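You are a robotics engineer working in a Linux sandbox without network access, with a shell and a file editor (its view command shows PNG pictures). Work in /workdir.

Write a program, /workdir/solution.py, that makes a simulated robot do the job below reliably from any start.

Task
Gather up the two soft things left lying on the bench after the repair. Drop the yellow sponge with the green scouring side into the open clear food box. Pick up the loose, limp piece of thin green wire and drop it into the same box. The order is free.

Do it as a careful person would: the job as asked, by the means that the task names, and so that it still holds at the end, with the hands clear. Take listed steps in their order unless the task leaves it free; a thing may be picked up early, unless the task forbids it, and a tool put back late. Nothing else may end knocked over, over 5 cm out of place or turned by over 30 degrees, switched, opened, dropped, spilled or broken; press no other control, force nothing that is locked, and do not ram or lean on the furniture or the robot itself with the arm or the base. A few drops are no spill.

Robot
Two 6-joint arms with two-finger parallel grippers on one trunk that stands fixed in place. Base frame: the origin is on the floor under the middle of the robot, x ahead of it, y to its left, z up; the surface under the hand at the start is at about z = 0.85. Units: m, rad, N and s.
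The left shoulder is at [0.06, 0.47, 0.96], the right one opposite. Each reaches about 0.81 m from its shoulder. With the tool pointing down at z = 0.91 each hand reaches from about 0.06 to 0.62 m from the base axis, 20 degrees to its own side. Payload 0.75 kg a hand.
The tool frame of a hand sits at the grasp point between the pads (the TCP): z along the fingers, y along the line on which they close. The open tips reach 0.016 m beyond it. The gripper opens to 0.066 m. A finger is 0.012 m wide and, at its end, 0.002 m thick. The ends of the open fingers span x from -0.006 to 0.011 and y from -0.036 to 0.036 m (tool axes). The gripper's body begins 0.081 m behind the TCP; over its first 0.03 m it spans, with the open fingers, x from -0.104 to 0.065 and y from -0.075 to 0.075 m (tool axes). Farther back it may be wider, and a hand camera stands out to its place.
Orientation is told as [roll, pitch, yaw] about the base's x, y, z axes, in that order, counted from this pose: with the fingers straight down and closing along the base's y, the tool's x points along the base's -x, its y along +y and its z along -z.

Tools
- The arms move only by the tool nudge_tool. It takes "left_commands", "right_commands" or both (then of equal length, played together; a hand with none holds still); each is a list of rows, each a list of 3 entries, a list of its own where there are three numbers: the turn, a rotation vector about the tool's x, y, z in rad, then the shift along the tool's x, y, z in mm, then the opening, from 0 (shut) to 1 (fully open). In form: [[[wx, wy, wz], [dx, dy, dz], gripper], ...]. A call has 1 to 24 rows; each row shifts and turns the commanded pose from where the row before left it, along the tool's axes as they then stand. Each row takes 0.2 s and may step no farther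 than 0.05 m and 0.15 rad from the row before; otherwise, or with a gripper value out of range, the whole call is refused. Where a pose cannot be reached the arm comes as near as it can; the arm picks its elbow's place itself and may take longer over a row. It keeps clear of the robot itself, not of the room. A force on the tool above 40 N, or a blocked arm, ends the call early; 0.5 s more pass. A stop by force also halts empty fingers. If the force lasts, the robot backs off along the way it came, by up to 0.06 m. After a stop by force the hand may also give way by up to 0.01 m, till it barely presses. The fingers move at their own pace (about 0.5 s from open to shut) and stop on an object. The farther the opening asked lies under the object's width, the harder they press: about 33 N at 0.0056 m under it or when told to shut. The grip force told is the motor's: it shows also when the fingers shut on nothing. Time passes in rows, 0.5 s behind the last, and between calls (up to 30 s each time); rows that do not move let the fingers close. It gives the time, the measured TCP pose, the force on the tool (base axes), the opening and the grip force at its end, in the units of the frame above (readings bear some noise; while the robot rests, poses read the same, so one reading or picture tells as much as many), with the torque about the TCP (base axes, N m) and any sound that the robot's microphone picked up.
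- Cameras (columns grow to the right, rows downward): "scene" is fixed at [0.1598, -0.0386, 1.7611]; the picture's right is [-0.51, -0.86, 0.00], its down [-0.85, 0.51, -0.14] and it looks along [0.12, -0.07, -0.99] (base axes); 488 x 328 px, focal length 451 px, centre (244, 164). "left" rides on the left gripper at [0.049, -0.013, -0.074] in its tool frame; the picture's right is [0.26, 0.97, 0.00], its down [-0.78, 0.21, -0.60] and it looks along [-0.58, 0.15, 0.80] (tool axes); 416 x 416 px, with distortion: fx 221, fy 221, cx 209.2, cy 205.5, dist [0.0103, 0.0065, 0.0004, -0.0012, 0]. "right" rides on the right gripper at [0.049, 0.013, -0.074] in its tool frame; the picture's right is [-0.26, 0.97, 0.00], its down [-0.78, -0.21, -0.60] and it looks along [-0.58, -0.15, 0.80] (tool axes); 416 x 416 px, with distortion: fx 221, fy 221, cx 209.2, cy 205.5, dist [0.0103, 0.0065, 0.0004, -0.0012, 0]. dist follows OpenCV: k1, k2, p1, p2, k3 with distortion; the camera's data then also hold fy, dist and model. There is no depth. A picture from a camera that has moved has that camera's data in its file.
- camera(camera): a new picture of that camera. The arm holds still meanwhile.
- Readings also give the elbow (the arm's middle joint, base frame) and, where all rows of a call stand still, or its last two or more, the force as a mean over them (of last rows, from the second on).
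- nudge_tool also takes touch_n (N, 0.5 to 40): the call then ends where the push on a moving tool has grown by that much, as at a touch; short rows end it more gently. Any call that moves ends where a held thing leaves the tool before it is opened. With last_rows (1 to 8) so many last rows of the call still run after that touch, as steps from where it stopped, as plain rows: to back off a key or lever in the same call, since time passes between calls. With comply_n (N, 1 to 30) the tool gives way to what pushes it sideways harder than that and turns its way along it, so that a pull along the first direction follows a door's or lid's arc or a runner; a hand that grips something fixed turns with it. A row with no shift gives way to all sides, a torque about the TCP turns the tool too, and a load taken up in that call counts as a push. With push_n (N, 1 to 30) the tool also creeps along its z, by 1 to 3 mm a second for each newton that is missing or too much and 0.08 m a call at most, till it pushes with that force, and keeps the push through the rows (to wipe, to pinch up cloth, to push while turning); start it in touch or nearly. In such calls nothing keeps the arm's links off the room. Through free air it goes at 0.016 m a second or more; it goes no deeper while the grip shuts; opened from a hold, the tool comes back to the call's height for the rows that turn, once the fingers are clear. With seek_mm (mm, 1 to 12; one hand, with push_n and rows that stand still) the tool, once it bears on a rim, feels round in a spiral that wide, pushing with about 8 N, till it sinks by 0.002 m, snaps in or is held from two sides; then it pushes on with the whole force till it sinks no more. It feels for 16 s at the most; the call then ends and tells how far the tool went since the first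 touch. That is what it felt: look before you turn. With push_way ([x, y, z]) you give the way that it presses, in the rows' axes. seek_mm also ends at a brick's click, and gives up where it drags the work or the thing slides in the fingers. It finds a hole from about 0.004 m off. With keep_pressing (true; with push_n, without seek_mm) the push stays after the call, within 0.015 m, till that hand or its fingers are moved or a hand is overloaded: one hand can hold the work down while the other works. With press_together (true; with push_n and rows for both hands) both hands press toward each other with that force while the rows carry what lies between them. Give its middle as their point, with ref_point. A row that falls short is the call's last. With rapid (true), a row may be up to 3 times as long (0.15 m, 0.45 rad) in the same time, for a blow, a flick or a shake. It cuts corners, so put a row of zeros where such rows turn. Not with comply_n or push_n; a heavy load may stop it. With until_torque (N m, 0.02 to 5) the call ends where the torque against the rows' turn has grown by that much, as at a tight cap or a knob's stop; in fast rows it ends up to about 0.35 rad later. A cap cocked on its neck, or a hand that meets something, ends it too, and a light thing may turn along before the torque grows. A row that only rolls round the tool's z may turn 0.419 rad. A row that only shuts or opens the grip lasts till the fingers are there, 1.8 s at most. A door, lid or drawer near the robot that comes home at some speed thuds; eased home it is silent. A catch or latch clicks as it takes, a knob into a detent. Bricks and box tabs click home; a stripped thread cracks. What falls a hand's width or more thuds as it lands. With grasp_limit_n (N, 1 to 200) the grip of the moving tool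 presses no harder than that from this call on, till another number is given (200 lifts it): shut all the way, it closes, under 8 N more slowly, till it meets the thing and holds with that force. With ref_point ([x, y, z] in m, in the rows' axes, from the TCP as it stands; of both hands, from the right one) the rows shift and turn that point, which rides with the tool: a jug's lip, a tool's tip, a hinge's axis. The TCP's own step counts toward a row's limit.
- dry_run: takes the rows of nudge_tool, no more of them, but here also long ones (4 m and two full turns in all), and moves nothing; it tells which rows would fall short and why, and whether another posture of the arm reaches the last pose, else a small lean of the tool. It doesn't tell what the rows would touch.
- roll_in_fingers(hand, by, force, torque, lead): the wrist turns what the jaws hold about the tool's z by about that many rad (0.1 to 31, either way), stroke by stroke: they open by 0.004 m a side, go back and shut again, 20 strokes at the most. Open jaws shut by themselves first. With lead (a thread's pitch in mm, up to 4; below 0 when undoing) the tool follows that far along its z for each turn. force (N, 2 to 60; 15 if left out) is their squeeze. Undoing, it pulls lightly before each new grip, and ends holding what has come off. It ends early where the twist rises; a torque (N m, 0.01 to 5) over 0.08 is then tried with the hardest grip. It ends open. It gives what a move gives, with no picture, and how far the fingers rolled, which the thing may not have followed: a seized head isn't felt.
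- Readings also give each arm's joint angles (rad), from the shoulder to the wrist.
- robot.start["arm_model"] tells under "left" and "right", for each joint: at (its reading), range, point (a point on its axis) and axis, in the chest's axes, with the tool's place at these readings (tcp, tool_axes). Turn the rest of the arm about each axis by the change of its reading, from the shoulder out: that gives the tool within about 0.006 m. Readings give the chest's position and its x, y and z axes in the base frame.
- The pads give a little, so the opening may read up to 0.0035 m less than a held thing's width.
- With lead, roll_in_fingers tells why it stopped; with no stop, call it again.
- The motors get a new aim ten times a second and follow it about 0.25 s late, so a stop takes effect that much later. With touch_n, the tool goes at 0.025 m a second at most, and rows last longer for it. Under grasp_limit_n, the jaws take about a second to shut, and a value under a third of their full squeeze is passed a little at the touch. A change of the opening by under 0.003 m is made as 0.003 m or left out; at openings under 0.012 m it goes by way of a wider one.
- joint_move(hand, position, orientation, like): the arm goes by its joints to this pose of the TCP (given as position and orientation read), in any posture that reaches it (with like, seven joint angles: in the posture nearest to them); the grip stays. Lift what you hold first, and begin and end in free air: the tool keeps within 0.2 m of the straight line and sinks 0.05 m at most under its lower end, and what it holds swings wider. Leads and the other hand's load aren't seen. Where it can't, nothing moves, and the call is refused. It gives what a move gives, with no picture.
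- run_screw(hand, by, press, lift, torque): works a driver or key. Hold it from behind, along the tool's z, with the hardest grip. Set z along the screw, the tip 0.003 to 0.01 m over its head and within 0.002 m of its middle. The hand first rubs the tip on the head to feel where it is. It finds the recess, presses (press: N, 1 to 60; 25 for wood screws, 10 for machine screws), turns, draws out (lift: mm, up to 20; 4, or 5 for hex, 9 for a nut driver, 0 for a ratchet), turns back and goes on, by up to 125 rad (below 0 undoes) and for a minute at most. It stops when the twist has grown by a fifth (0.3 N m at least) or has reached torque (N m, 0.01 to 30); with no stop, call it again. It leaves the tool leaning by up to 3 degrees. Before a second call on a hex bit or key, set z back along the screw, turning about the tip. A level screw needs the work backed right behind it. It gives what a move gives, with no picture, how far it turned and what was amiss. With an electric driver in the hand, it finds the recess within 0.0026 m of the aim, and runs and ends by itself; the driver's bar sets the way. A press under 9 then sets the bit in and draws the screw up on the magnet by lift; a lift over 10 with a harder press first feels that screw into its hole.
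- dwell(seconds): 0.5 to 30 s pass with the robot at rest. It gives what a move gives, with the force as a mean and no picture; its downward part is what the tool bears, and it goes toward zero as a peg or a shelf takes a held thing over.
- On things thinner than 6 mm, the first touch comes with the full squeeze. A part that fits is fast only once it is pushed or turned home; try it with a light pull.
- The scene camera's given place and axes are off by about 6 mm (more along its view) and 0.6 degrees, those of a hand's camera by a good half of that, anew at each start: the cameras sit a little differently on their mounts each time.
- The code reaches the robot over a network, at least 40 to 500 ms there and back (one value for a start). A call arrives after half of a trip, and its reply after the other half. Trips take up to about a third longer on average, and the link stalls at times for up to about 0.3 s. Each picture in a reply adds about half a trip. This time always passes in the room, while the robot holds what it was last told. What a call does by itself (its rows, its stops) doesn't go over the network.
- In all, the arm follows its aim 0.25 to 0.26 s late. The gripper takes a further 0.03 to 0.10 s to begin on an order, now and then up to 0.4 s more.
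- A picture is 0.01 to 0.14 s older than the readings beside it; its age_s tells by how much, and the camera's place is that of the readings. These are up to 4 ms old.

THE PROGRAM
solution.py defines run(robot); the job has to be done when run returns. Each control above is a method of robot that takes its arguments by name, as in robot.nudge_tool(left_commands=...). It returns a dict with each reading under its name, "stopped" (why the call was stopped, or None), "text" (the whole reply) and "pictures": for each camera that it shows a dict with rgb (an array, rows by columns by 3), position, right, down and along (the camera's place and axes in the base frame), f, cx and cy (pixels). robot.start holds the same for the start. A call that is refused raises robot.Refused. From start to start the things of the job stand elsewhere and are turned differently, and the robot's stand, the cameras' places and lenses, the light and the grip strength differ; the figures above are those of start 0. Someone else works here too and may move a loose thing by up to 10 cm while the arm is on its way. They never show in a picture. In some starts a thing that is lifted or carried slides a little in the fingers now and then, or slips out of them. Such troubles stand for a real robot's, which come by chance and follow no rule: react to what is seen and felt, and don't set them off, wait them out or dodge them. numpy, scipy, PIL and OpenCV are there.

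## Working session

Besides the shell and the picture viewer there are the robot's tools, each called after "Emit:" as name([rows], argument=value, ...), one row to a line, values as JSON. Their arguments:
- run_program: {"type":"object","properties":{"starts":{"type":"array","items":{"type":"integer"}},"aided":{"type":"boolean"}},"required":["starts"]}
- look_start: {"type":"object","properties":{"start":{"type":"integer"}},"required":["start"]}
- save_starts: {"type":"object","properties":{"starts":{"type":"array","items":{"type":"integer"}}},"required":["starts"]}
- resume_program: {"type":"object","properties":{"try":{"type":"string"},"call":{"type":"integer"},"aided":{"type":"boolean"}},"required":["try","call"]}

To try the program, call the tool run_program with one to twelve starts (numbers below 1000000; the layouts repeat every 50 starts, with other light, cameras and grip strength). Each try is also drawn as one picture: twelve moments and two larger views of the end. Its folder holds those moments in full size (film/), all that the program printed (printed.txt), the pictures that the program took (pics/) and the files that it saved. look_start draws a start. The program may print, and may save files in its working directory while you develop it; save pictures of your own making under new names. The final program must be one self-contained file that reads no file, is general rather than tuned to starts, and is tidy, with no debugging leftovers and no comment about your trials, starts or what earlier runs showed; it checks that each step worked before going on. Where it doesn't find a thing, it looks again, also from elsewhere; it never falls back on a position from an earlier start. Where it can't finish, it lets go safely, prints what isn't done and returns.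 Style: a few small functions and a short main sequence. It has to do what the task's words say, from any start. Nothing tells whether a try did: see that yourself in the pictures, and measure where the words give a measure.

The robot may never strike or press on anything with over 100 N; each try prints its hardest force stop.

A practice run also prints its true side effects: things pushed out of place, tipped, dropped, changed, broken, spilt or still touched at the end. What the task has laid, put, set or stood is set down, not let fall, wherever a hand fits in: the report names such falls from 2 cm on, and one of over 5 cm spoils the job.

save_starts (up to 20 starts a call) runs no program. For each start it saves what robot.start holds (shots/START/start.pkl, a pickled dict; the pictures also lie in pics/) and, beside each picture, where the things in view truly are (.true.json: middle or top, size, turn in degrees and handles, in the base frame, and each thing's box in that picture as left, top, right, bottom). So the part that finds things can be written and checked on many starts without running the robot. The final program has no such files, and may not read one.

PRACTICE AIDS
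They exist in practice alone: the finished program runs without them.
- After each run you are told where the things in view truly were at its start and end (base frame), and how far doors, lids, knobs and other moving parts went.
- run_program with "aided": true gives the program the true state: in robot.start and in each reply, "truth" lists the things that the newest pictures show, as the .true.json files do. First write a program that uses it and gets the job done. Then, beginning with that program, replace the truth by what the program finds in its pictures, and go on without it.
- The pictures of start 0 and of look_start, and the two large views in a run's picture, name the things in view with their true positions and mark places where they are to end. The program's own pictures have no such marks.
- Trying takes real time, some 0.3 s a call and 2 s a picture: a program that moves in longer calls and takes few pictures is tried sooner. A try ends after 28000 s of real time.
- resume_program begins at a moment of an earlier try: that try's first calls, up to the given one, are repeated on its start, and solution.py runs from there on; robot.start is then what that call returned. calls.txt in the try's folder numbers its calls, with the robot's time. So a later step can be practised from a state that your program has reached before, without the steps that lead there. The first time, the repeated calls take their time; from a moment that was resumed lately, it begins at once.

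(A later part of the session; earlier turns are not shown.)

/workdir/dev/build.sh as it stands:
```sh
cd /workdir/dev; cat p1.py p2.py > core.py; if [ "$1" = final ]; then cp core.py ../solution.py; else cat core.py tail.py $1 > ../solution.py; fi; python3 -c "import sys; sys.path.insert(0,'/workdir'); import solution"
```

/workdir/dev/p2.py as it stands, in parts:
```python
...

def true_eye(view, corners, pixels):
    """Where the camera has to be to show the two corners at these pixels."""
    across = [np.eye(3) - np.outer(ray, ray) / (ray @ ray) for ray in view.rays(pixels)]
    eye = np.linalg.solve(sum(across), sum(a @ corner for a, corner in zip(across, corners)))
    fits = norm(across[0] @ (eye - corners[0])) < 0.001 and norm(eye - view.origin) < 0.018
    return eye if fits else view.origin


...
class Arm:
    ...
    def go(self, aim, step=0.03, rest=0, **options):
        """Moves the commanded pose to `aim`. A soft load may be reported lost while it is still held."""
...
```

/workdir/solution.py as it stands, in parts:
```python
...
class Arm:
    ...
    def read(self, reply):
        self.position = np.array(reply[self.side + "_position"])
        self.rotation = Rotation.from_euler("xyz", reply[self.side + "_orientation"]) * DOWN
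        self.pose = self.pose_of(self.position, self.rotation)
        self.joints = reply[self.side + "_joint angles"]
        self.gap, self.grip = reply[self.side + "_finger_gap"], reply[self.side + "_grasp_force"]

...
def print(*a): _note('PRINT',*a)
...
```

Emit:
run_program(starts=[178,228,200,201,202,203,205,206,207,208,210,211], aided=true)

```text
start 178: the program ran to its end; ended at 120 s after 78 calls; force stops 0; side effects: none; picture: runs/045_start178/film.png
truly, at the start (base frame, m): sponge middle [0.322, -0.274, 0.866]; food box middle [0.313, 0.02, 0.88], turned 109.0 degrees; green wire middle [0.463, -0.218, 0.851]; front left wheel middle [0.637, -0.152, 0.88], turned to -0.0 degrees (shut 0.0, open 360.0); suspension arm middle [0.664, -0.128, 0.874], turned to -0.0 degrees (shut 0.0, open 7.0)
truly, at the end (base frame, m): sponge middle [0.314, 0.023, 0.872]; food box middle [0.313, 0.02, 0.88], turned 109.0 degrees; throttle slider middle [0.537, -0.592, 0.892], slid to -0.0 (shut 0.0, open 0.04); transmitter power switch middle [0.545, -0.638, 0.892], slid to 0.0 (shut 0.0, open 0.012); steering wheel middle [0.557, -0.7, 0.894], turned to 45.0 degrees (shut 0.0, open 90.0); spare shock absorber middle [0.554, 0.638, 0.856], turned -78.0 degrees; radio transmitter middle [0.596, -0.65, 0.893], turned -90.0 degrees; spare wheel middle [0.595, 0.7, 0.863], turned 30.0 degrees
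truly, parts that move: front left wheel turns from 0 (shut) to 360 (open) degrees: -0 at the start, -0 to -0 on the way, -0 at the end; suspension arm turns from 0 (shut) to 7 (open) degrees: -0 at the start, -0 to -0 on the way, -0 at the end; pickup wheel turns from 0 (shut) to 360 (open) degrees: -0 at the start, -0 to -0 on the way, -0 at the end; steering knuckle turns from 0 (shut) to 16 (open) degrees: 0 at the start, 0 to 0 on the way, 0 at the end; front right wheel turns from 0 (shut) to 360 (open) degrees: 0 at the start, 0 to 0 on the way, 0 at the end; servo lead turns from 0 (shut) to 50 (open) degrees: -0 at the start, -0 to -0 on the way, -0 at the end; servo lead turns from 0 (shut) to 50 (open) degrees: 0 at the start, 0 to 0 on the way, 0 at the end; pickup wheel turns from 0 (shut) to 360 (open) degrees: -0 at the start, -0 to -0 on the way, -0 at the end

start 228: the program ran to its end; ended at 95 s after 77 calls; force stops 0; side effects: none; picture: runs/045_start228/film.png
truly, at the start (base frame, m): sponge middle [0.322, -0.274, 0.866]; food box middle [0.313, 0.02, 0.88], turned 109.0 degrees; green wire middle [0.463, -0.218, 0.851]; front left wheel middle [0.637, -0.152, 0.88], turned to -0.0 degrees (shut 0.0, open 360.0)
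truly, at the end (base frame, m): sponge middle [0.31, 0.029, 0.872]; food box middle [0.313, 0.02, 0.88], turned 109.0 degrees; throttle slider middle [0.537, -0.592, 0.892], slid to -0.0 (shut 0.0, open 0.04); transmitter power switch middle [0.545, -0.638, 0.892], slid to 0.0 (shut 0.0, open 0.012); steering wheel middle [0.557, -0.7, 0.894], turned to 45.0 degrees (shut 0.0, open 90.0); spare shock absorber middle [0.554, 0.638, 0.856], turned -78.0 degrees; radio transmitter middle [0.596, -0.65, 0.893], turned -90.0 degrees; spare wheel middle [0.595, 0.7, 0.863], turned 30.0 degrees
truly, parts that move: front left wheel turns from 0 (shut) to 360 (open) degrees: -0 at the start, -0 to -0 on the way, -0 at the end; transmitter power switch slides from 0 (shut) to 12 (open) mm: 0 at the start, 0 to 0 on the way, 0 at the end; steering wheel turns from 0 (shut) to 90 (open) degrees: 45 at the start, 45 to 45 on the way, 45 at the end; suspension arm turns from 0 (shut) to 7 (open) degrees: -0 at the start, -0 to -0 on the way, -0 at the end; suspension arm turns from 0 (shut) to 7 (open) degrees: -0 at the start, -0 to -0 on the way, -0 at the end; pickup wheel turns from 0 (shut) to 360 (open) degrees: -0 at the start, -0 to -0 on the way, -0 at the end; front right wheel turns from 0 (shut) to 360 (open) degrees: 0 at the start, 0 to 0 on the way, 0 at the end; servo lead turns from 0 (shut) to 50 (open) degrees: -0 at the start, -0 to -0 on the way, -0 at the end

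start 200: the program ran to its end; ended at 106 s after 79 calls; force stops 0; side effects: none; picture: runs/045_start200/film.png
truly, at the start (base frame, m): sponge middle [0.412, -0.216, 0.866]; food box middle [0.344, -0.074, 0.88], turned -15.0 degrees; green wire middle [0.513, -0.168, 0.851]
truly, at the end (base frame, m): sponge middle [0.347, -0.075, 0.871]; food box middle [0.344, -0.074, 0.88], turned -15.0 degrees; throttle slider middle [0.587, -0.542, 0.892], slid to -0.0 (shut 0.0, open 0.04); transmitter power switch middle [0.595, -0.588, 0.892], slid to 0.0 (shut 0.0, open 0.012); steering wheel middle [0.607, -0.65, 0.894], turned to 45.0 degrees (shut 0.0, open 90.0)
truly, parts that move: steering wheel turns from 0 (shut) to 90 (open) degrees: 45 at the start, 45 to 45 on the way, 45 at the end; front left wheel turns from 0 (shut) to 360 (open) degrees: -0 at the start, -0 to -0 on the way, -0 at the end; suspension arm turns from 0 (shut) to 7 (open) degrees: -0 at the start, -0 to -0 on the way, -0 at the end; servo lead turns from 0 (shut) to 50 (open) degrees: -0 at the start, -0 to -0 on the way, -0 at the end; servo lead turns from 0 (shut) to 50 (open) degrees: 0 at the start, 0 to 0 on the way, 0 at the end; suspension arm turns from 0 (shut) to 7 (open) degrees: -0 at the start, -0 to -0 on the way, -0 at the end; servo lead turns from 0 (shut) to 50 (open) degrees: -0 at the start, -0 to -0 on the way, -0 at the end; suspension arm turns from 0 (shut) to 7 (open) degrees: -0 at the start, -0 to -0 on the way, -0 at the end

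start 201: the program ran to its end; ended at 107 s after 76 calls; force stops 0; side effects: none; picture: runs/045_start201/film.png
truly, at the start (base frame, m): sponge middle [0.394, -0.33, 0.866]; food box middle [0.381, -0.017, 0.88], turned 140.0 degrees; green wire middle [0.513, -0.218, 0.851]; front left wheel middle [0.687, -0.152, 0.88], turned to -0.0 degrees (shut 0.0, open 360.0)
truly, at the end (base frame, m): sponge middle [0.38, -0.028, 0.872]; food box middle [0.376, -0.023, 0.88], turned 139.0 degrees; throttle slider middle [0.587, -0.592, 0.892], slid to -0.0 (shut 0.0, open 0.04); transmitter power switch middle [0.595, -0.638, 0.892], slid to 0.0 (shut 0.0, open 0.012); spare wheel middle [0.565, 0.735, 0.863], turned -50.0 degrees; steering wheel middle [0.607, -0.7, 0.894], turned to 45.0 degrees (shut 0.0, open 90.0); spare shock absorber middle [0.604, 0.638, 0.856], turned -78.0 degrees
truly, parts that move: front left wheel turns from 0 (shut) to 360 (open) degrees: -0 at the start, -0 to -0 on the way, -0 at the end; transmitter power switch slides from 0 (shut) to 12 (open) mm: 0 at the start, 0 to 0 on the way, 0 at the end; steering wheel turns from 0 (shut) to 90 (open) degrees: 45 at the start, 45 to 45 on the way, 45 at the end; suspension arm turns from 0 (shut) to 7 (open) degrees: -0 at the start, -0 to -0 on the way, -0 at the end; suspension arm turns from 0 (shut) to 7 (open) degrees: -0 at the start, -0 to -0 on the way, -0 at the end; steering knuckle turns from 0 (shut) to 16 (open) degrees: 0 at the start, 0 to 0 on the way, 0 at the end; servo lead turns from 0 (shut) to 50 (open) degrees: 0 at the start, 0 to 0 on the way, 0 at the end; servo lead turns from 0 (shut) to 50 (open) degrees: -0 at the start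, -0 to -0 on the way, -0 at the end

start 202: the program ran to its end; ended at 100 s after 75 calls; force stops 0; side effects: none; picture: runs/045_start202/film.png
truly, at the start (base frame, m): sponge middle [0.357, -0.137, 0.866]; food box middle [0.471, 0.025, 0.88], turned 51.0 degrees; green wire middle [0.563, -0.118, 0.851]
truly, at the end (base frame, m): sponge middle [0.477, 0.03, 0.872]; food box middle [0.471, 0.025, 0.88], turned 51.0 degrees
truly, parts that move: front left wheel turns from 0 (shut) to 360 (open) degrees: -0 at the start, -0 to -0 on the way, -0 at the end; suspension arm turns from 0 (shut) to 7 (open) degrees: -0 at the start, -0 to -0 on the way, -0 at the end; servo lead turns from 0 (shut) to 50 (open) degrees: -0 at the start, -0 to -0 on the way, -0 at the end; servo lead turns from 0 (shut) to 50 (open) degrees: 0 at the start, 0 to 0 on the way, 0 at the end; steering knuckle turns from 0 (shut) to 16 (open) degrees: 0 at the start, 0 to 0 on the way, 0 at the end; front right wheel turns from 0 (shut) to 360 (open) degrees: 0 at the start, 0 to 0 on the way, 0 at the end; pickup wheel turns from 0 (shut) to 360 (open) degrees: -0 at the start, -0 to -0 on the way, -0 at the end; suspension arm turns from 0 (shut) to 7 (open) degrees: -0 at the start, -0 to -0 on the way, -0 at the end

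start 203: the program ran to its end; ended at 116 s after 73 calls; force stops 0; side effects: none; picture: runs/045_start203/film.png
truly, at the start (base frame, m): sponge middle [0.478, -0.358, 0.866]; food box middle [0.436, -0.038, 0.88], turned 5.0 degrees; green wire middle [0.513, -0.168, 0.851]
truly, at the end (base frame, m): sponge middle [0.445, -0.037, 0.872]; food box middle [0.436, -0.038, 0.88], turned 5.0 degrees; throttle slider middle [0.587, -0.542, 0.892], slid to -0.0 (shut 0.0, open 0.04); transmitter power switch middle [0.595, -0.588, 0.892], slid to 0.0 (shut 0.0, open 0.012); steering wheel middle [0.607, -0.65, 0.894], turned to 45.0 degrees (shut 0.0, open 90.0)
truly, parts that move: throttle slider slides from 0 (shut) to 40 (open) mm: -0 at the start, -0 to -0 on the way, -0 at the end; transmitter power switch slides from 0 (shut) to 12 (open) mm: 0 at the start, 0 to 0 on the way, 0 at the end; steering wheel turns from 0 (shut) to 90 (open) degrees: 45 at the start, 45 to 45 on the way, 45 at the end; front left wheel turns from 0 (shut) to 360 (open) degrees: -0 at the start, -0 to -0 on the way, -0 at the end; suspension arm turns from 0 (shut) to 7 (open) degrees: -0 at the start, -0 to -0 on the way, -0 at the end; servo lead turns from 0 (shut) to 50 (open) degrees: -0 at the start, -0 to -0 on the way, -0 at the end; steering knuckle turns from 0 (shut) to 16 (open) degrees: 0 at the start, 0 to 0 on the way, 0 at the end; front right wheel turns from 0 (shut) to 360 (open) degrees: 0 at the start, 0 to 0 on the way, 0 at the end

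start 205: the program ran to its end; ended at 96 s after 75 calls; force stops 0; side effects: none; picture: runs/045_start205/film.png
truly, at the start (base frame, m): sponge middle [0.426, -0.361, 0.866]; food box middle [0.385, -0.027, 0.88], turned -146.0 degrees; green wire middle [0.513, -0.218, 0.851]
truly, at the end (base frame, m): sponge middle [0.39, -0.023, 0.872]; food box middle [0.385, -0.027, 0.88], turned -146.0 degrees; throttle slider middle [0.587, -0.592, 0.892], slid to -0.0 (shut 0.0, open 0.04); transmitter power switch middle [0.595, -0.638, 0.892], slid to 0.0 (shut 0.0, open 0.012); steering wheel middle [0.607, -0.7, 0.894], turned to 45.0 degrees (shut 0.0, open 90.0)
truly, parts that move: front left wheel turns from 0 (shut) to 360 (open) degrees: -0 at the start, -0 to -0 on the way, -0 at the end; suspension arm turns from 0 (shut) to 7 (open) degrees: -0 at the start, -0 to -0 on the way, -0 at the end; servo lead turns from 0 (shut) to 50 (open) degrees: -0 at the start, -0 to -0 on the way, -0 at the end; servo lead turns from 0 (shut) to 50 (open) degrees: 0 at the start, 0 to 0 on the way, 0 at the end; steering knuckle turns from 0 (shut) to 16 (open) degrees: 0 at the start, 0 to 0 on the way, 0 at the end; front right wheel turns from 0 (shut) to 360 (open) degrees: 0 at the start, 0 to 0 on the way, 0 at the end; pickup wheel turns from 0 (shut) to 360 (open) degrees: -0 at the start, -0 to -0 on the way, -0 at the end; servo lead turns from 0 (shut) to 50 (open) degrees: -0 at the start, -0 to -0 on the way, -0 at the end

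start 206: the program ran to its end; ended at 101 s after 74 calls; force stops 0; side effects: none; picture: runs/045_start206/film.png
truly, at the start (base frame, m): sponge middle [0.486, -0.276, 0.866]; food box middle [0.427, 0.036, 0.88], turned -153.0 degrees; green wire middle [0.563, -0.168, 0.851]
truly, at the end (base frame, m): sponge middle [0.433, 0.038, 0.872]; food box middle [0.427, 0.036, 0.88], turned -153.0 degrees; throttle slider middle [0.637, -0.542, 0.892], slid to -0.0 (shut 0.0, open 0.04)
truly, parts that move: front left wheel turns from 0 (shut) to 360 (open) degrees: -0 at the start, -0 to -0 on the way, -0 at the end; suspension arm turns from 0 (shut) to 7 (open) degrees: -0 at the start, -0 to -0 on the way, -0 at the end; servo lead turns from 0 (shut) to 50 (open) degrees: -0 at the start, -0 to -0 on the way, -0 at the end; steering knuckle turns from 0 (shut) to 16 (open) degrees: 0 at the start, 0 to 0 on the way, 0 at the end; servo lead turns from 0 (shut) to 50 (open) degrees: -0 at the start, -0 to -0 on the way, -0 at the end; servo lead turns from 0 (shut) to 50 (open) degrees: 0 at the start, 0 to 0 on the way, 0 at the end; front right wheel turns from 0 (shut) to 360 (open) degrees: 0 at the start, 0 to 0 on the way, 0 at the end; rear left wheel turns from 0 (shut) to 360 (open) degrees: -0 at the start, -0 to -0 on the way, -0 at the end

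start 207: the program ran to its end; ended at 92 s after 72 calls; force stops 0; side effects: none; picture: runs/045_start207/film.png
truly, at the start (base frame, m): sponge middle [0.471, -0.352, 0.866]; food box middle [0.443, -0.02, 0.88], turned 74.0 degrees; green wire middle [0.563, -0.218, 0.851]
truly, at the end (base frame, m): sponge middle [0.445, -0.014, 0.872]; food box middle [0.443, -0.02, 0.88], turned 74.0 degrees; throttle slider middle [0.637, -0.592, 0.892], slid to -0.0 (shut 0.0, open 0.04)
truly, parts that move: front left wheel turns from 0 (shut) to 360 (open) degrees: -0 at the start, -0 to -0 on the way, -0 at the end; suspension arm turns from 0 (shut) to 7 (open) degrees: -0 at the start, -0 to -0 on the way, -0 at the end; servo lead turns from 0 (shut) to 50 (open) degrees: -0 at the start, -0 to -0 on the way, -0 at the end; suspension arm turns from 0 (shut) to 7 (open) degrees: -0 at the start, -0 to -0 on the way, -0 at the end; steering knuckle turns from 0 (shut) to 16 (open) degrees: 0 at the start, 0 to 0 on the way, 0 at the end; front right wheel turns from 0 (shut) to 360 (open) degrees: 0 at the start, 0 to 0 on the way, 0 at the end; pickup wheel turns from 0 (shut) to 360 (open) degrees: -0 at the start, -0 to -0 on the way, -0 at the end; battery strap turns from 180 (shut) to 0 (open) degrees: -0 at the start, -0 to -0 on the way, -0 at the end

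start 208: the program ran to its end; ended at 111 s after 75 calls; force stops 0; side effects: none; picture: runs/045_start208/film.png
truly, at the start (base frame, m): sponge middle [0.402, -0.213, 0.866]; food box middle [0.373, 0.035, 0.88], turned 124.0 degrees; green wire middle [0.513, -0.118, 0.851]
truly, at the end (base frame, m): sponge middle [0.368, 0.038, 0.872]; food box middle [0.373, 0.035, 0.88], turned 124.0 degrees; throttle slider middle [0.587, -0.492, 0.892], slid to -0.0 (shut 0.0, open 0.04); transmitter power switch middle [0.595, -0.538, 0.892], slid to 0.0 (shut 0.0, open 0.012); steering wheel middle [0.607, -0.6, 0.894], turned to 45.0 degrees (shut 0.0, open 90.0)
truly, parts that move: throttle slider slides from 0 (shut) to 40 (open) mm: -0 at the start, -0 to -0 on the way, -0 at the end; front left wheel turns from 0 (shut) to 360 (open) degrees: -0 at the start, -0 to -0 on the way, -0 at the end; suspension arm turns from 0 (shut) to 7 (open) degrees: -0 at the start, -0 to -0 on the way, -0 at the end; servo lead turns from 0 (shut) to 50 (open) degrees: -0 at the start, -0 to -0 on the way, -0 at the end; servo lead turns from 0 (shut) to 50 (open) degrees: 0 at the start, 0 to 0 on the way, 0 at the end; steering knuckle turns from 0 (shut) to 16 (open) degrees: 0 at the start, 0 to 0 on the way, 0 at the end; front right wheel turns from 0 (shut) to 360 (open) degrees: 0 at the start, 0 to 0 on the way, 0 at the end; pickup wheel turns from 0 (shut) to 360 (open) degrees: -0 at the start, -0 to -0 on the way, -0 at the end

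start 210: the program ran to its end; ended at 99 s after 70 calls; force stops 0; side effects: none; picture: runs/045_start210/film.png
truly, at the start (base frame, m): sponge middle [0.368, -0.311, 0.866]; food box middle [0.375, 0.056, 0.88], turned 32.0 degrees; green wire middle [0.513, -0.118, 0.851]
truly, at the end (base frame, m): sponge middle [0.38, 0.057, 0.872]; food box middle [0.375, 0.056, 0.88], turned 32.0 degrees; throttle slider middle [0.587, -0.492, 0.892], slid to -0.0 (shut 0.0, open 0.04); transmitter power switch middle [0.595, -0.538, 0.892], slid to 0.0 (shut 0.0, open 0.012); steering wheel middle [0.607, -0.6, 0.894], turned to 45.0 degrees (shut 0.0, open 90.0)
truly, parts that move: throttle slider slides from 0 (shut) to 40 (open) mm: -0 at the start, -0 to -0 on the way, -0 at the end; transmitter power switch slides from 0 (shut) to 12 (open) mm: 0 at the start, 0 to 0 on the way, 0 at the end; steering wheel turns from 0 (shut) to 90 (open) degrees: 45 at the start, 45 to 45 on the way, 45 at the end; front left wheel turns from 0 (shut) to 360 (open) degrees: -0 at the start, -0 to -0 on the way, -0 at the end; suspension arm turns from 0 (shut) to 7 (open) degrees: -0 at the start, -0 to -0 on the way, -0 at the end; servo lead turns from 0 (shut) to 50 (open) degrees: -0 at the start, -0 to -0 on the way, -0 at the end; servo lead turns from 0 (shut) to 50 (open) degrees: 0 at the start, 0 to 0 on the way, 0 at the end; steering knuckle turns from 0 (shut) to 16 (open) degrees: 0 at the start, 0 to 0 on the way, 0 at the end

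start 211: the program ran to its end; ended at 103 s after 77 calls; force stops 0; side effects: none; picture: runs/045_start211/film.png
truly, at the start (base frame, m): sponge middle [0.498, -0.34, 0.866]; food box middle [0.381, -0.115, 0.88], turned -89.0 degrees; green wire middle [0.513, -0.218, 0.851]
truly, at the end (base frame, m): sponge middle [0.383, -0.107, 0.872]; food box middle [0.381, -0.115, 0.88], turned -89.0 degrees; throttle slider middle [0.587, -0.592, 0.892], slid to -0.0 (shut 0.0, open 0.04); transmitter power switch middle [0.595, -0.638, 0.892], slid to 0.0 (shut 0.0, open 0.012); steering wheel middle [0.607, -0.7, 0.894], turned to 45.0 degrees (shut 0.0, open 90.0)
truly, parts that move: throttle slider slides from 0 (shut) to 40 (open) mm: -0 at the start, -0 to -0 on the way, -0 at the end; steering wheel turns from 0 (shut) to 90 (open) degrees: 45 at the start, 45 to 45 on the way, 45 at the end; front left wheel turns from 0 (shut) to 360 (open) degrees: -0 at the start, -0 to -0 on the way, -0 at the end; suspension arm turns from 0 (shut) to 7 (open) degrees: -0 at the start, -0 to -0 on the way, -0 at the end; servo lead turns from 0 (shut) to 50 (open) degrees: -0 at the start, -0 to -0 on the way, -0 at the end; steering knuckle turns from 0 (shut) to 16 (open) degrees: 0 at the start, 0 to 0 on the way, 0 at the end; front right wheel turns from 0 (shut) to 360 (open) degrees: 0 at the start, 0 to 0 on the way, 0 at the end; suspension arm turns from 0 (shut) to 7 (open) degrees: -0 at the start, -0 to -0 on the way, -0 at the end
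```

```bash
cd /workdir/dev; python3 summ.py 045; python3 wr.py 045
```

```text
045_start178 t=120.0 g[-11, 5, 5] s[3, -2, 22] | g Win e g Sin s s s
045_start200 t=105.8 g[1, 20, 5] s[3, 0, 21] | g g g Win e g g g Sin
045_start201 t=107.0 g[8, 4, 5] s[-6, 1, 22] | g Win e g Sin
045_start202 t=100.0 g[4, 6, 5] s[8, -2, 22] | g Win e g Sin
045_start203 t=115.3 g[1, 5, 5] s[9, 0, 22] | g Win e g g g Sin
045_start205 t=96.2 g[11, -4, 5] s[-6, -1, 22] | g Win e g Sin
045_start206 t=100.0 g[3, 0, 5] s[-6, 1, 22] | g Win e g Sin
045_start207 t=91.6 g[-3, 21, 5] s[6, 0, 22] | g Win e g Sin
045_start208 t=110.6 g[-14, -1, 5] s[5, 2, 22] | g Win e g Sin
045_start210 t=98.4 g[-7, 6, 6] s[5, -2, 22] | g Win e g Sin
045_start211 t=102.8 g[9, -7, 5] s[-8, 2, 22] | g Win e g Sin
045_start228 t=94.5 g[-12, 3, 5] s[9, 0, 22] | g Win e g Sin
045_start178 ['0.0006', '24.0'] tcpz 50 before [-13, 13, 31] 41 after ([-10, 5, 5], 5)
045_start200 ['0.0009', '16.3'] tcpz 46 before [-1, 10, 26] 33 after ([1, 19, 5], 5)
045_start201 ['0.001', '16.0'] tcpz 47 before [9, 16, 25] 33 after ([8, 11, 5], 5) ([8, 12, 5], 5)
045_start202 ['0.0004', '14.3'] tcpz 60 before [2, 4, 38] 50 after ([4, 6, 5], 5)
045_start203 ['0.0', '18.7'] tcpz 44 before [5, 0, 28] 42 after ([3, 5, 6], 8)
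045_start205 ['0.0009', '19.1'] tcpz 49 before [13, -10, 30] 42 after ([11, -4, 5], 5)
045_start206 ['0.0003', '19.5'] tcpz 53 before [5, -7, 29] 38 after ([3, 0, 6], 8)
045_start207 ['0.0005', '17.2'] tcpz 53 before [-11, 12, 34] 50 after ([-3, 21, 5], 5)
045_start208 ['0.0014', '11.7'] tcpz 58 before [-14, 7, 37] 54 after ([-14, -1, 5], 5)
045_start210 ['0.0008', '20.2'] tcpz 46 before [-4, 5, 25] 35 after ([-3, 6, 6], 9)
045_start211 ['0.0009', '12.9'] tcpz 42 before [9, -6, 23] 28 after ([9, -6, 5], 5)
045_start228 ['0.0014', '8.1'] tcpz 51 before [-11, 10, 31] 41 after ([-9, 3, 5], 5)
```

```bash
cd /workdir/dev; cut -c1-175 ../runs/045_start178/notes.txt | tail -32; tail -12 ../runs/044_start167/notes.txt | cut -c1-150
```

```text
      TRUE sponge (0.311, 0.02, 0.943) 0.967
61 t91.7 r close_in<drop_in [306.5  26.6 941.8] [ -3  -6 111] Fz 6.2 gap 0.0407 6.7  
      TRUE sponge (0.312, 0.02, 0.931) 0.954
62 t92.7 r close_in<drop_in [305.8  25.4 933.5] [ -3  -6 111] Fz 4.2 gap 0.0407 6.6  
      TRUE sponge (0.311, 0.019, 0.923) 0.946
63 t94.2 r set_opening<drop_in [305.2  24.6 933.4] [ -3  -6 111] Fz -4.5 gap 0.0655 0.0  
      TRUE sponge (0.314, 0.023, 0.872) 0.889
      TRUE green wire (0.312, 0.008, 0.855) 0.855
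64 t95.9 r rise<empty_hand [306.3  24.4 989.8] [ -5  -5 110] Fz -7.6 gap 0.0655 0.1  
65 PIC 16 right colour_at_tips<load_clings
     colour_at_tips [False False]
66 t97.5 r look_at<inspect [ 322.5  -11.7 1000.5] [ -1  -1 110] Fz 0.5 gap 0.0655 0.1  
67 PIC 17 right look_at<inspect
     find_box top[307  26 911] yaw110.7 tilt[-0.6  1.1] h60 s0.78
     sponge_is_in True
68 t102.1 r park<clear_away [ 239.6 -558.8 1097.5] [ 1 -1 18] Fz -10.9 gap 0.0655 0.0  
69 t103.1 r park<clear_away [ 239.2 -559.6 1097.7] [ 0  0 17] Fz -4.3 gap 0.0655 0.0  
70 PIC 18 scene look_from_above
     find_box None
71 t106.9 r look_at<search [ 404.6 -409.5 1035.4] [ 0  1 10] Fz -5.3 gap 0.0655 0.1  
72 PIC 19 right look_at<search
     find_box None
73 t110.6 r look_at<search [ 444.9 -196.9 1034.4] [ 0  1 35] Fz -8.8 gap 0.0655 0.0  
74 PIC 20 right look_at<search
     find_box None
75 t114.4 r look_at<search [ 351.2  -43.9 1031.1] [ 0 -2 55] Fz -10.1 gap 0.0655 0.0  
76 PIC 21 right look_at<search
     find_box top[305  25 912] yaw110.6 tilt[-1.1  3.1] h60 s0.64
77 t119.0 r park<search [ 239.2 -558.3 1093.4] [ 1  0 18] Fz -10.0 gap 0.0655 0.0  
78 t120.0 r park<search [ 238.9 -560.3 1096.2] [ 1  0 17] Fz -10.4 gap 0.0655 0.0  
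     find_wire None
     find_sponge top[313  17 879] yaw110.9 tilt[ 0. -0.] h32 s0.90
     free_spot [360. -15. 850.]
132 t181.5 r look_at<examine_wire [ 593.2 -531.7  984.6] [-3  0 86] Fz -8.1 gap 0.0655 0.0  
133 PIC 31 right look_at<examine_wire
     find_wire None
PRINT Starting over: the wire is not where it was
134 t182.8 r rise<empty_hand [ 594.2 -531.7  990. ] [-3  0 87] Fz -8.5 gap 0.0655 0.0  
135 t185.5 r park<clear_away [ 243.3 -561.7 1096.3] [ 0  0 18] Fz 6.4 gap 0.0655 0.1  
136 t186.4 r park<clear_away [ 241.  -560.6 1096.4] [ 1  1 17] Fz -0.8 gap 0.0655 0.0  
137 PIC 32 scene look_from_above
     find_box top[387 113 909] yaw166.6 tilt[-0.  0.] h60 s0.74
     find_wire None
     find_sponge top[393 115 879] yaw167.6 tilt[-0. -0.] h32 s0.94
```

```bash
cd /workdir/dev; for r in 036 037 038 039 040 041 042 043 044 045; do python3 summ.py $r 2>/dev/null | grep -E "slip|thud|moved|not where|missed|left the|back" | cut -c1-260; done; grep -l "carry.*left the tool" ../runs/0[34]*/notes.txt | wc -l
```

```text
036_start50 t=665.7 g[197, -23, 3] s[102, -120, 16] | back back back back back back
036_start59 t=572.3 g[248, 144, 4] s[453, -31, 16] | back
036_start66 t=630.5 g[-16, 228, 5] s[6, 362, 16] | back back
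038_start50 t=655.6 g[123, -36, 3] s[65, -156, 16] | back back
040_start109 t=269.0 g[-2, 7, 6] s[-6, 0, 23] | [35.5] relay back back [48.4] strip back [63.0] strip back [77.8] strip back [93.3] strip [134.0] relay g Win e [207.1] relay e g Sin
041_start154 t=208.2 g[35, 9, 13] s[5, 2, 22] | [37.3] relay [68.0] the fingers missed the wire back g Win e [160.3] relay e g Sin
041_start176 t=736.0 g[-17, -9, 5] s[2, 1, 22] | g Win e g back back [91.2] stopped in row 10 (right hand): the force on the tool passed its limit s s s s s s [128.3] the box is not to be seen s s s s s s [157.1] the box is not to be seen s s s s s s [185.7] t
041_start180 t=150.9 g[-7, 11, 5] s[8, -1, 22] | [34.6] the fingers missed the wire back g Win e g Sin
043_start167 t=206.1 g[-2, 7, 5] s[3, 1, 22] | [40.3] relay [52.6] the wire is not where it was [62.7] the wire is not where it was [72.7] the wire is not where it was g Win e [153.7] relay e g Sin
044_start167 t=186.4 g[-5, 4, 5] s[4, 2, 22] | [40.8] relay g Win e [123.0] relay e g Sin [181.5] the wire is not where it was
1
```

```bash
cd /workdir/dev; sh build.sh final; python3 - <<'EOF'
import ast,collections,re
src=open('/workdir/solution.py').read(); t=ast.parse(src)
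names=collections.Counter(re.findall(r'[A-Za-z_]\w*',src))
for n in ast.walk(t):
    if isinstance(n,(ast.FunctionDef,ast.ClassDef)) and names[n.name]<2: print('unused',n.name)
    if isinstance(n,ast.FunctionDef):
        used={x.id for x in ast.walk(n) if isinstance(x,ast.Name) and isinstance(x.ctx,ast.Load)}
        for a in n.args.args:
            if a.arg not in used and a.arg!='self': print('unused arg',n.name,a.arg)
        for x in ast.walk(n):
            if isinstance(x,ast.Name) and isinstance(x.ctx,ast.Store) and x.id not in used and x.id!='_': print('unused local',n.name,x.id)
for n in t.body:
    if isinstance(n,ast.Assign):
        for x in ast.walk(n):
            if isinstance(x,ast.Name) and isinstance(x.ctx,ast.Store) and names[x.id]<2: print('unused const',x.id)
print(len(src.split('\n')),max(map(len,src.split('\n'))))
EOF
sed -n 1,48p ../solution.py; grep -n "#" ../solution.py; sed -n '/^# -* the job/,$p' ../solution.py
```

```text
unused arg examine_sponge _box
unused run
941 115
"""Gathers the green wire and the sponge from the bench into the clear food box.

The scene camera tells roughly where things are; the camera of the working hand
guides the last centimetres. After each drop the box is inspected from above, and
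whatever is not in it yet is looked for and fetched again.
"""
from collections import namedtuple
from contextlib import suppress

import cv2
import numpy as np
from scipy.optimize import least_squares
from scipy.signal import fftconvolve
from scipy.spatial.transform import Rotation

BENCH = 0.85
WORK_AREA = np.array([[0.18, -0.64], [0.72, 0.36]])
BOX_SIZE = np.array([0.162, 0.090, 0.060])
BOX_CORNER, BOX_TAPER, BOX_FLANGE = 0.026, 0.009, 0.010
SPONGE_SIZES = np.array([[0.094, 0.064, 0.032], [0.094, 0.032, 0.064], [0.064, 0.032, 0.094]])
SPONGE_CORNER = 0.0085
WIRE_LENGTH = 0.115

OPEN, CANT = 0.066, 0.105
Grip = namedtuple("Grip", "shut release")   # the openings that hold a thing and let it go
WIRE_GRIP, FLAT_GRIP, SIDE_GRIP = Grip(0, 0.016), Grip(0.042, OPEN), Grip(0.016, 0.044)
LEAST_GRIP = 0.55
GENTLE_SQUEEZE, FULL_SQUEEZE = 7, 200   # a hard squeeze makes the wire stick to the pads
RELEASE_HEIGHT = 0.019  # the sponge has to sink out of the open fingers, or it wedges between them
FINGER_TIP = np.array([0.002, 0.0, 0.016])
TIP_CORNERS = np.array([[0.008, -0.033, 0.016], [0.008, 0.033, 0.016]])
HAND_LENGTH = 0.2
ARM_LENGTH = 0.578      # shoulder to wrist; on a straighter arm, friction reads as a large force
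PICK_RANGE = 0.64
MOST_LEAN, MOST_SLOPE = 0.62, 0.3       # of the hand, and of the sponge, over the box
TRAVEL_HEIGHT = BENCH + 0.145
SEARCH_SPOTS = [(0.45, 0.4), (0.48, 0.17), (0.38, 0.0)]
ATTEMPTS, PATIENCE = 24, 8     # in all; at one thing before turning to the other

UP = np.array([0.0, 0.0, 1.0])
LEVEL = Rotation.identity()
DOWN = Rotation.from_euler("y", np.pi)

# top: middle of the upper face; tilt: how far the hand's readings are turned off
# the truth there; score: how well the outline matched.
Solid = namedtuple("Solid", "top yaw size tilt score")


25:Grip = namedtuple("Grip", "shut release")   # the openings that hold a thing and let it go
28:GENTLE_SQUEEZE, FULL_SQUEEZE = 7, 200   # a hard squeeze makes the wire stick to the pads
29:RELEASE_HEIGHT = 0.019  # the sponge has to sink out of the open fingers, or it wedges between them
33:ARM_LENGTH = 0.578      # shoulder to wrist; on a straighter arm, friction reads as a large force
35:MOST_LEAN, MOST_SLOPE = 0.62, 0.3       # of the hand, and of the sponge, over the box
38:ATTEMPTS, PATIENCE = 24, 8     # in all; at one thing before turning to the other
44:# top: middle of the upper face; tilt: how far the hand's readings are turned off
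45:# the truth there; score: how well the outline matched.
49:# ---------------------------------------------------------------- geometry
105:# ---------------------------------------------------------------- seeing
381:# ---------------------------------------------------------------- moving
576:# ---------------------------------------------------------------- looking for things
629:    bare[3:] &= bare[:-3].copy()    # more room toward the bench's near edge
636:# ---------------------------------------------------------------- picking up
745:    shape = turn(-heading).apply(wire - point) * [1, 0.5, 0]    # its bend will partly roll downward
761:# ---------------------------------------------------------------- letting go
805:    if arm.gap < opening - 0.0008:      # fingers that bear on the rim would lift the box
828:# ---------------------------------------------------------------- the job
837:        self.mirages = []   # places where it was sighted, but not found on a closer look
# ---------------------------------------------------------------- the job

class Item:
    """A thing to fetch: the steps that are special to it, and how the work on it stands."""

    def __init__(self, name, find, middle, examine, pick, is_in):
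        self.name, self.find, self.middle = name, find, middle
        self.examine, self.pick, self.is_in = examine, pick, is_in
        self.done, self.tries = False, 0
        self.mirages = []   # places where it was sighted, but not found on a closer look


def choose_arm(arms, place, scene, box):
    """The arm to pick up what lies at `place`. A thing is handed on only if that brings it nearer."""
    first, second = sorted(arms, key=lambda arm: 100 * max(arm.distance(place) - PICK_RANGE, 0)
                           + min(arm.over(box)[1], 2))
    if first.drops_well(box) or second.distance(place) > second.distance(free_spot(scene, box, arms)) + 0.03:
        return first
    return second


def same_place(box, other):
    return norm((box.top - other.top)[:2]) < 0.008 and abs(wrap(box.yaw - other.yaw, np.pi)) < 0.1


def deliver(arm, held, scene, rough, box):
    """Drops the load in the box, following it if it is moved; returns where the scene shows the box.

    If only the other arm gets at the box, the load is laid down within its reach instead.
    """
    unmoved = False
    for _ in range(4):
        if not arm.drops_well(rough):
            spot = free_spot(scene, rough, [arm, arm.partner])
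            set_down(arm, held, spot, arm.partner.bearing(spot))
            return None
        carry(arm, held, box.top, box.yaw, box.tilt)
        glimpse = refine_box(look_from_above(arm.robot), rough)
        if unmoved or (glimpse.score > 0.22 and same_place(glimpse, rough)):
            drop_in(arm, held, box)
            return rough
        carry(arm, held, box.top + [0, 0.2 * arm.outward, 0], box.yaw, box.tilt)
        seen = find_box(look_from_above(arm.robot), area_round(rough.top, 0.12))
        if seen is None:
            break
        unmoved = same_place(seen, rough)
        shift, twist = np.r_[(seen.top - rough.top)[:2], 0], wrap(seen.yaw - rough.yaw, np.pi)
        box, rough = box._replace(top=box.top + shift, yaw=box.yaw + twist), seen
    raise Setback("the box is not where it was")


def astray(item, scene, box):
    """The thing, if the scene camera shows it outside the box, but not where it has misled twice."""
    thing = item.find(scene)
    if thing is None or beyond_rim(box, item.middle(thing)) < 0.005:
        return None
    return thing if sum(norm(place - item.middle(thing)) < 0.04 for place in item.mirages) < 2 else None


def fetch(item, arms, scene, rough):
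    """One attempt at a thing; it is done once it is seen in the box."""
    thing = astray(item, scene, rough)
    if thing is None:
        arm = min(arms, key=lambda arm: arm.over(rough)[1])
        item.done = item.is_in(*inspect(arm, rough))
        if item.done:
            return
        arm.park()
        thing = search(item.name, item.find, arms)
        if beyond_rim(rough, item.middle(thing)) < -0.015:
            raise Setback(f"the {item.name} is in the box, but not well in")
    arm = choose_arm(arms, item.middle(thing), scene, rough)
    box = inspect(arm, rough)[1] if arm.drops_well(rough) else rough
    seen = item.examine(arm, thing, box)
    if seen is None:
        item.mirages.append(item.middle(thing))
        raise Setback(f"the {item.name} is not where it was")
    item.done = False
    rough = deliver(arm, item.pick(arm, seen, box), scene, rough, box)
    item.done = empty_hand(arm) and rough is not None and item.is_in(*inspect(arm, rough))


def clear_away(arms):
    for arm in arms:
        with suppress(Setback, arm.robot.Refused):
            empty_hand(arm)
        for _ in range(3):
            with suppress(Setback, arm.robot.Refused):
                arm.park()


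def run(robot):
    arms = right, left = Arm(robot, "right"), Arm(robot, "left")
    right.partner, left.partner = left, right
    items = [Item("wire", find_wire, middle_of, examine_wire, pick_wire, wire_is_in),
             Item("sponge", find_sponge, lambda sponge: sponge.top, examine_sponge, pick_sponge, sponge_is_in)]
    for _ in range(ATTEMPTS):
        try:
            clear_away(arms)
            scene = look_from_above(robot)
            box = find_box(scene) or search("box", find_box, arms)
            left_out = [item for item in items if not item.done or astray(item, scene, box) is not None]
            if not left_out:
                break
            item = min(left_out, key=lambda item: item.tries // PATIENCE)
            item.tries += 1
            fetch(item, arms, scene, box)
        except (Setback, robot.Refused) as setback:
            print("Starting over:", setback)
    clear_away(arms)
    for item in items:
        if not item.done:
            print(f"Not done: the {item.name} was not seen in the box.")
```

```bash
cd /workdir/dev; python3 - <<'EOF'
s=open('p1.py').read()
i=s.index('BENCH = 0.85'); j=s.index('# ---------------------------------------------------------------- geometry')
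s=s[:i]+'''# top: middle of the upper face; tilt: how far the hand is really turned off its
# readings there; score: how well the outline matched.
Solid = namedtuple("Solid", "top yaw size tilt score")
# The openings that hold a thing and that let it go.
Grip = namedtuple("Grip", "shut release")

UP = np.array([0.0, 0.0, 1.0])
LEVEL = Rotation.identity()
DOWN = Rotation.from_euler("y", np.pi)

# The bench and the things on it
BENCH = 0.85
WORK_AREA = np.array([[0.18, -0.64], [0.72, 0.36]])
BOX_SIZE = np.array([0.162, 0.090, 0.060])
BOX_CORNER, BOX_TAPER, BOX_FLANGE = 0.026, 0.009, 0.010
SPONGE_SIZES = np.array([[0.094, 0.064, 0.032], [0.094, 0.032, 0.064], [0.064, 0.032, 0.094]])
SPONGE_CORNER = 0.0085
WIRE_LENGTH = 0.115

# The gripper
OPEN = 0.066
FINGER_TIP = np.array([0.002, 0.0, 0.016])
TIP_CORNERS = np.array([[0.008, -0.033, 0.016], [0.008, 0.033, 0.016]])
WIRE_GRIP, FLAT_GRIP, SIDE_GRIP = Grip(0, 0.016), Grip(0.042, OPEN), Grip(0.016, 0.044)
LEAST_GRIP = 0.55                       # below this force the fingers are empty
GENTLE_SQUEEZE, FULL_SQUEEZE = 7, 200   # a hard squeeze makes the wire stick to the pads
RELEASE_HEIGHT = 0.019                  # room for the sponge to sink out of the open fingers

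# The arms
HAND_LENGTH = 0.2                       # wrist to TCP
ARM_LENGTH = 0.578                      # shoulder to wrist, with the elbow still a little bent
PICK_RANGE = 0.64
CANT = 0.105                            # of the hand as it straddles the sponge
MOST_LEAN, MOST_SLOPE = 0.62, 0.3       # of the hand, and of the sponge, over the box
TRAVEL_HEIGHT = BENCH + 0.145
SEARCH_SPOTS = [(0.45, 0.4), (0.48, 0.17), (0.38, 0.0)]

ATTEMPTS, PATIENCE = 24, 8              # in all; at one thing before turning to the other


'''+s[j:]
open('p1.py','w').write(s)
s=open('p2.py').read()
s=s.replace('true_eye','eye_from_corners')
open('p2.py','w').write(s)
EOF
sh build.sh final; python3 - <<'EOF'
import importlib.util,numpy as np,sys
def load(src):
    d={}; exec(src,d); return d
a=load(open('/workdir/dev/p1_044.py').read()); b=load(open('/workdir/dev/p1.py').read())
for k in a:
    if k.isupper() and k not in('LEVEL','DOWN'):
        if k not in b or not np.array_equal(a[k],b[k]): print('diff',k)
EOF
grep -n -i "truth\|debug\|pickle\|open(" ../solution.py; md5sum ../solution.py
```

```text
diff SPONGE_GRIPS
4e55f436e73c8013791ee96965cf709c  ../solution.py
```

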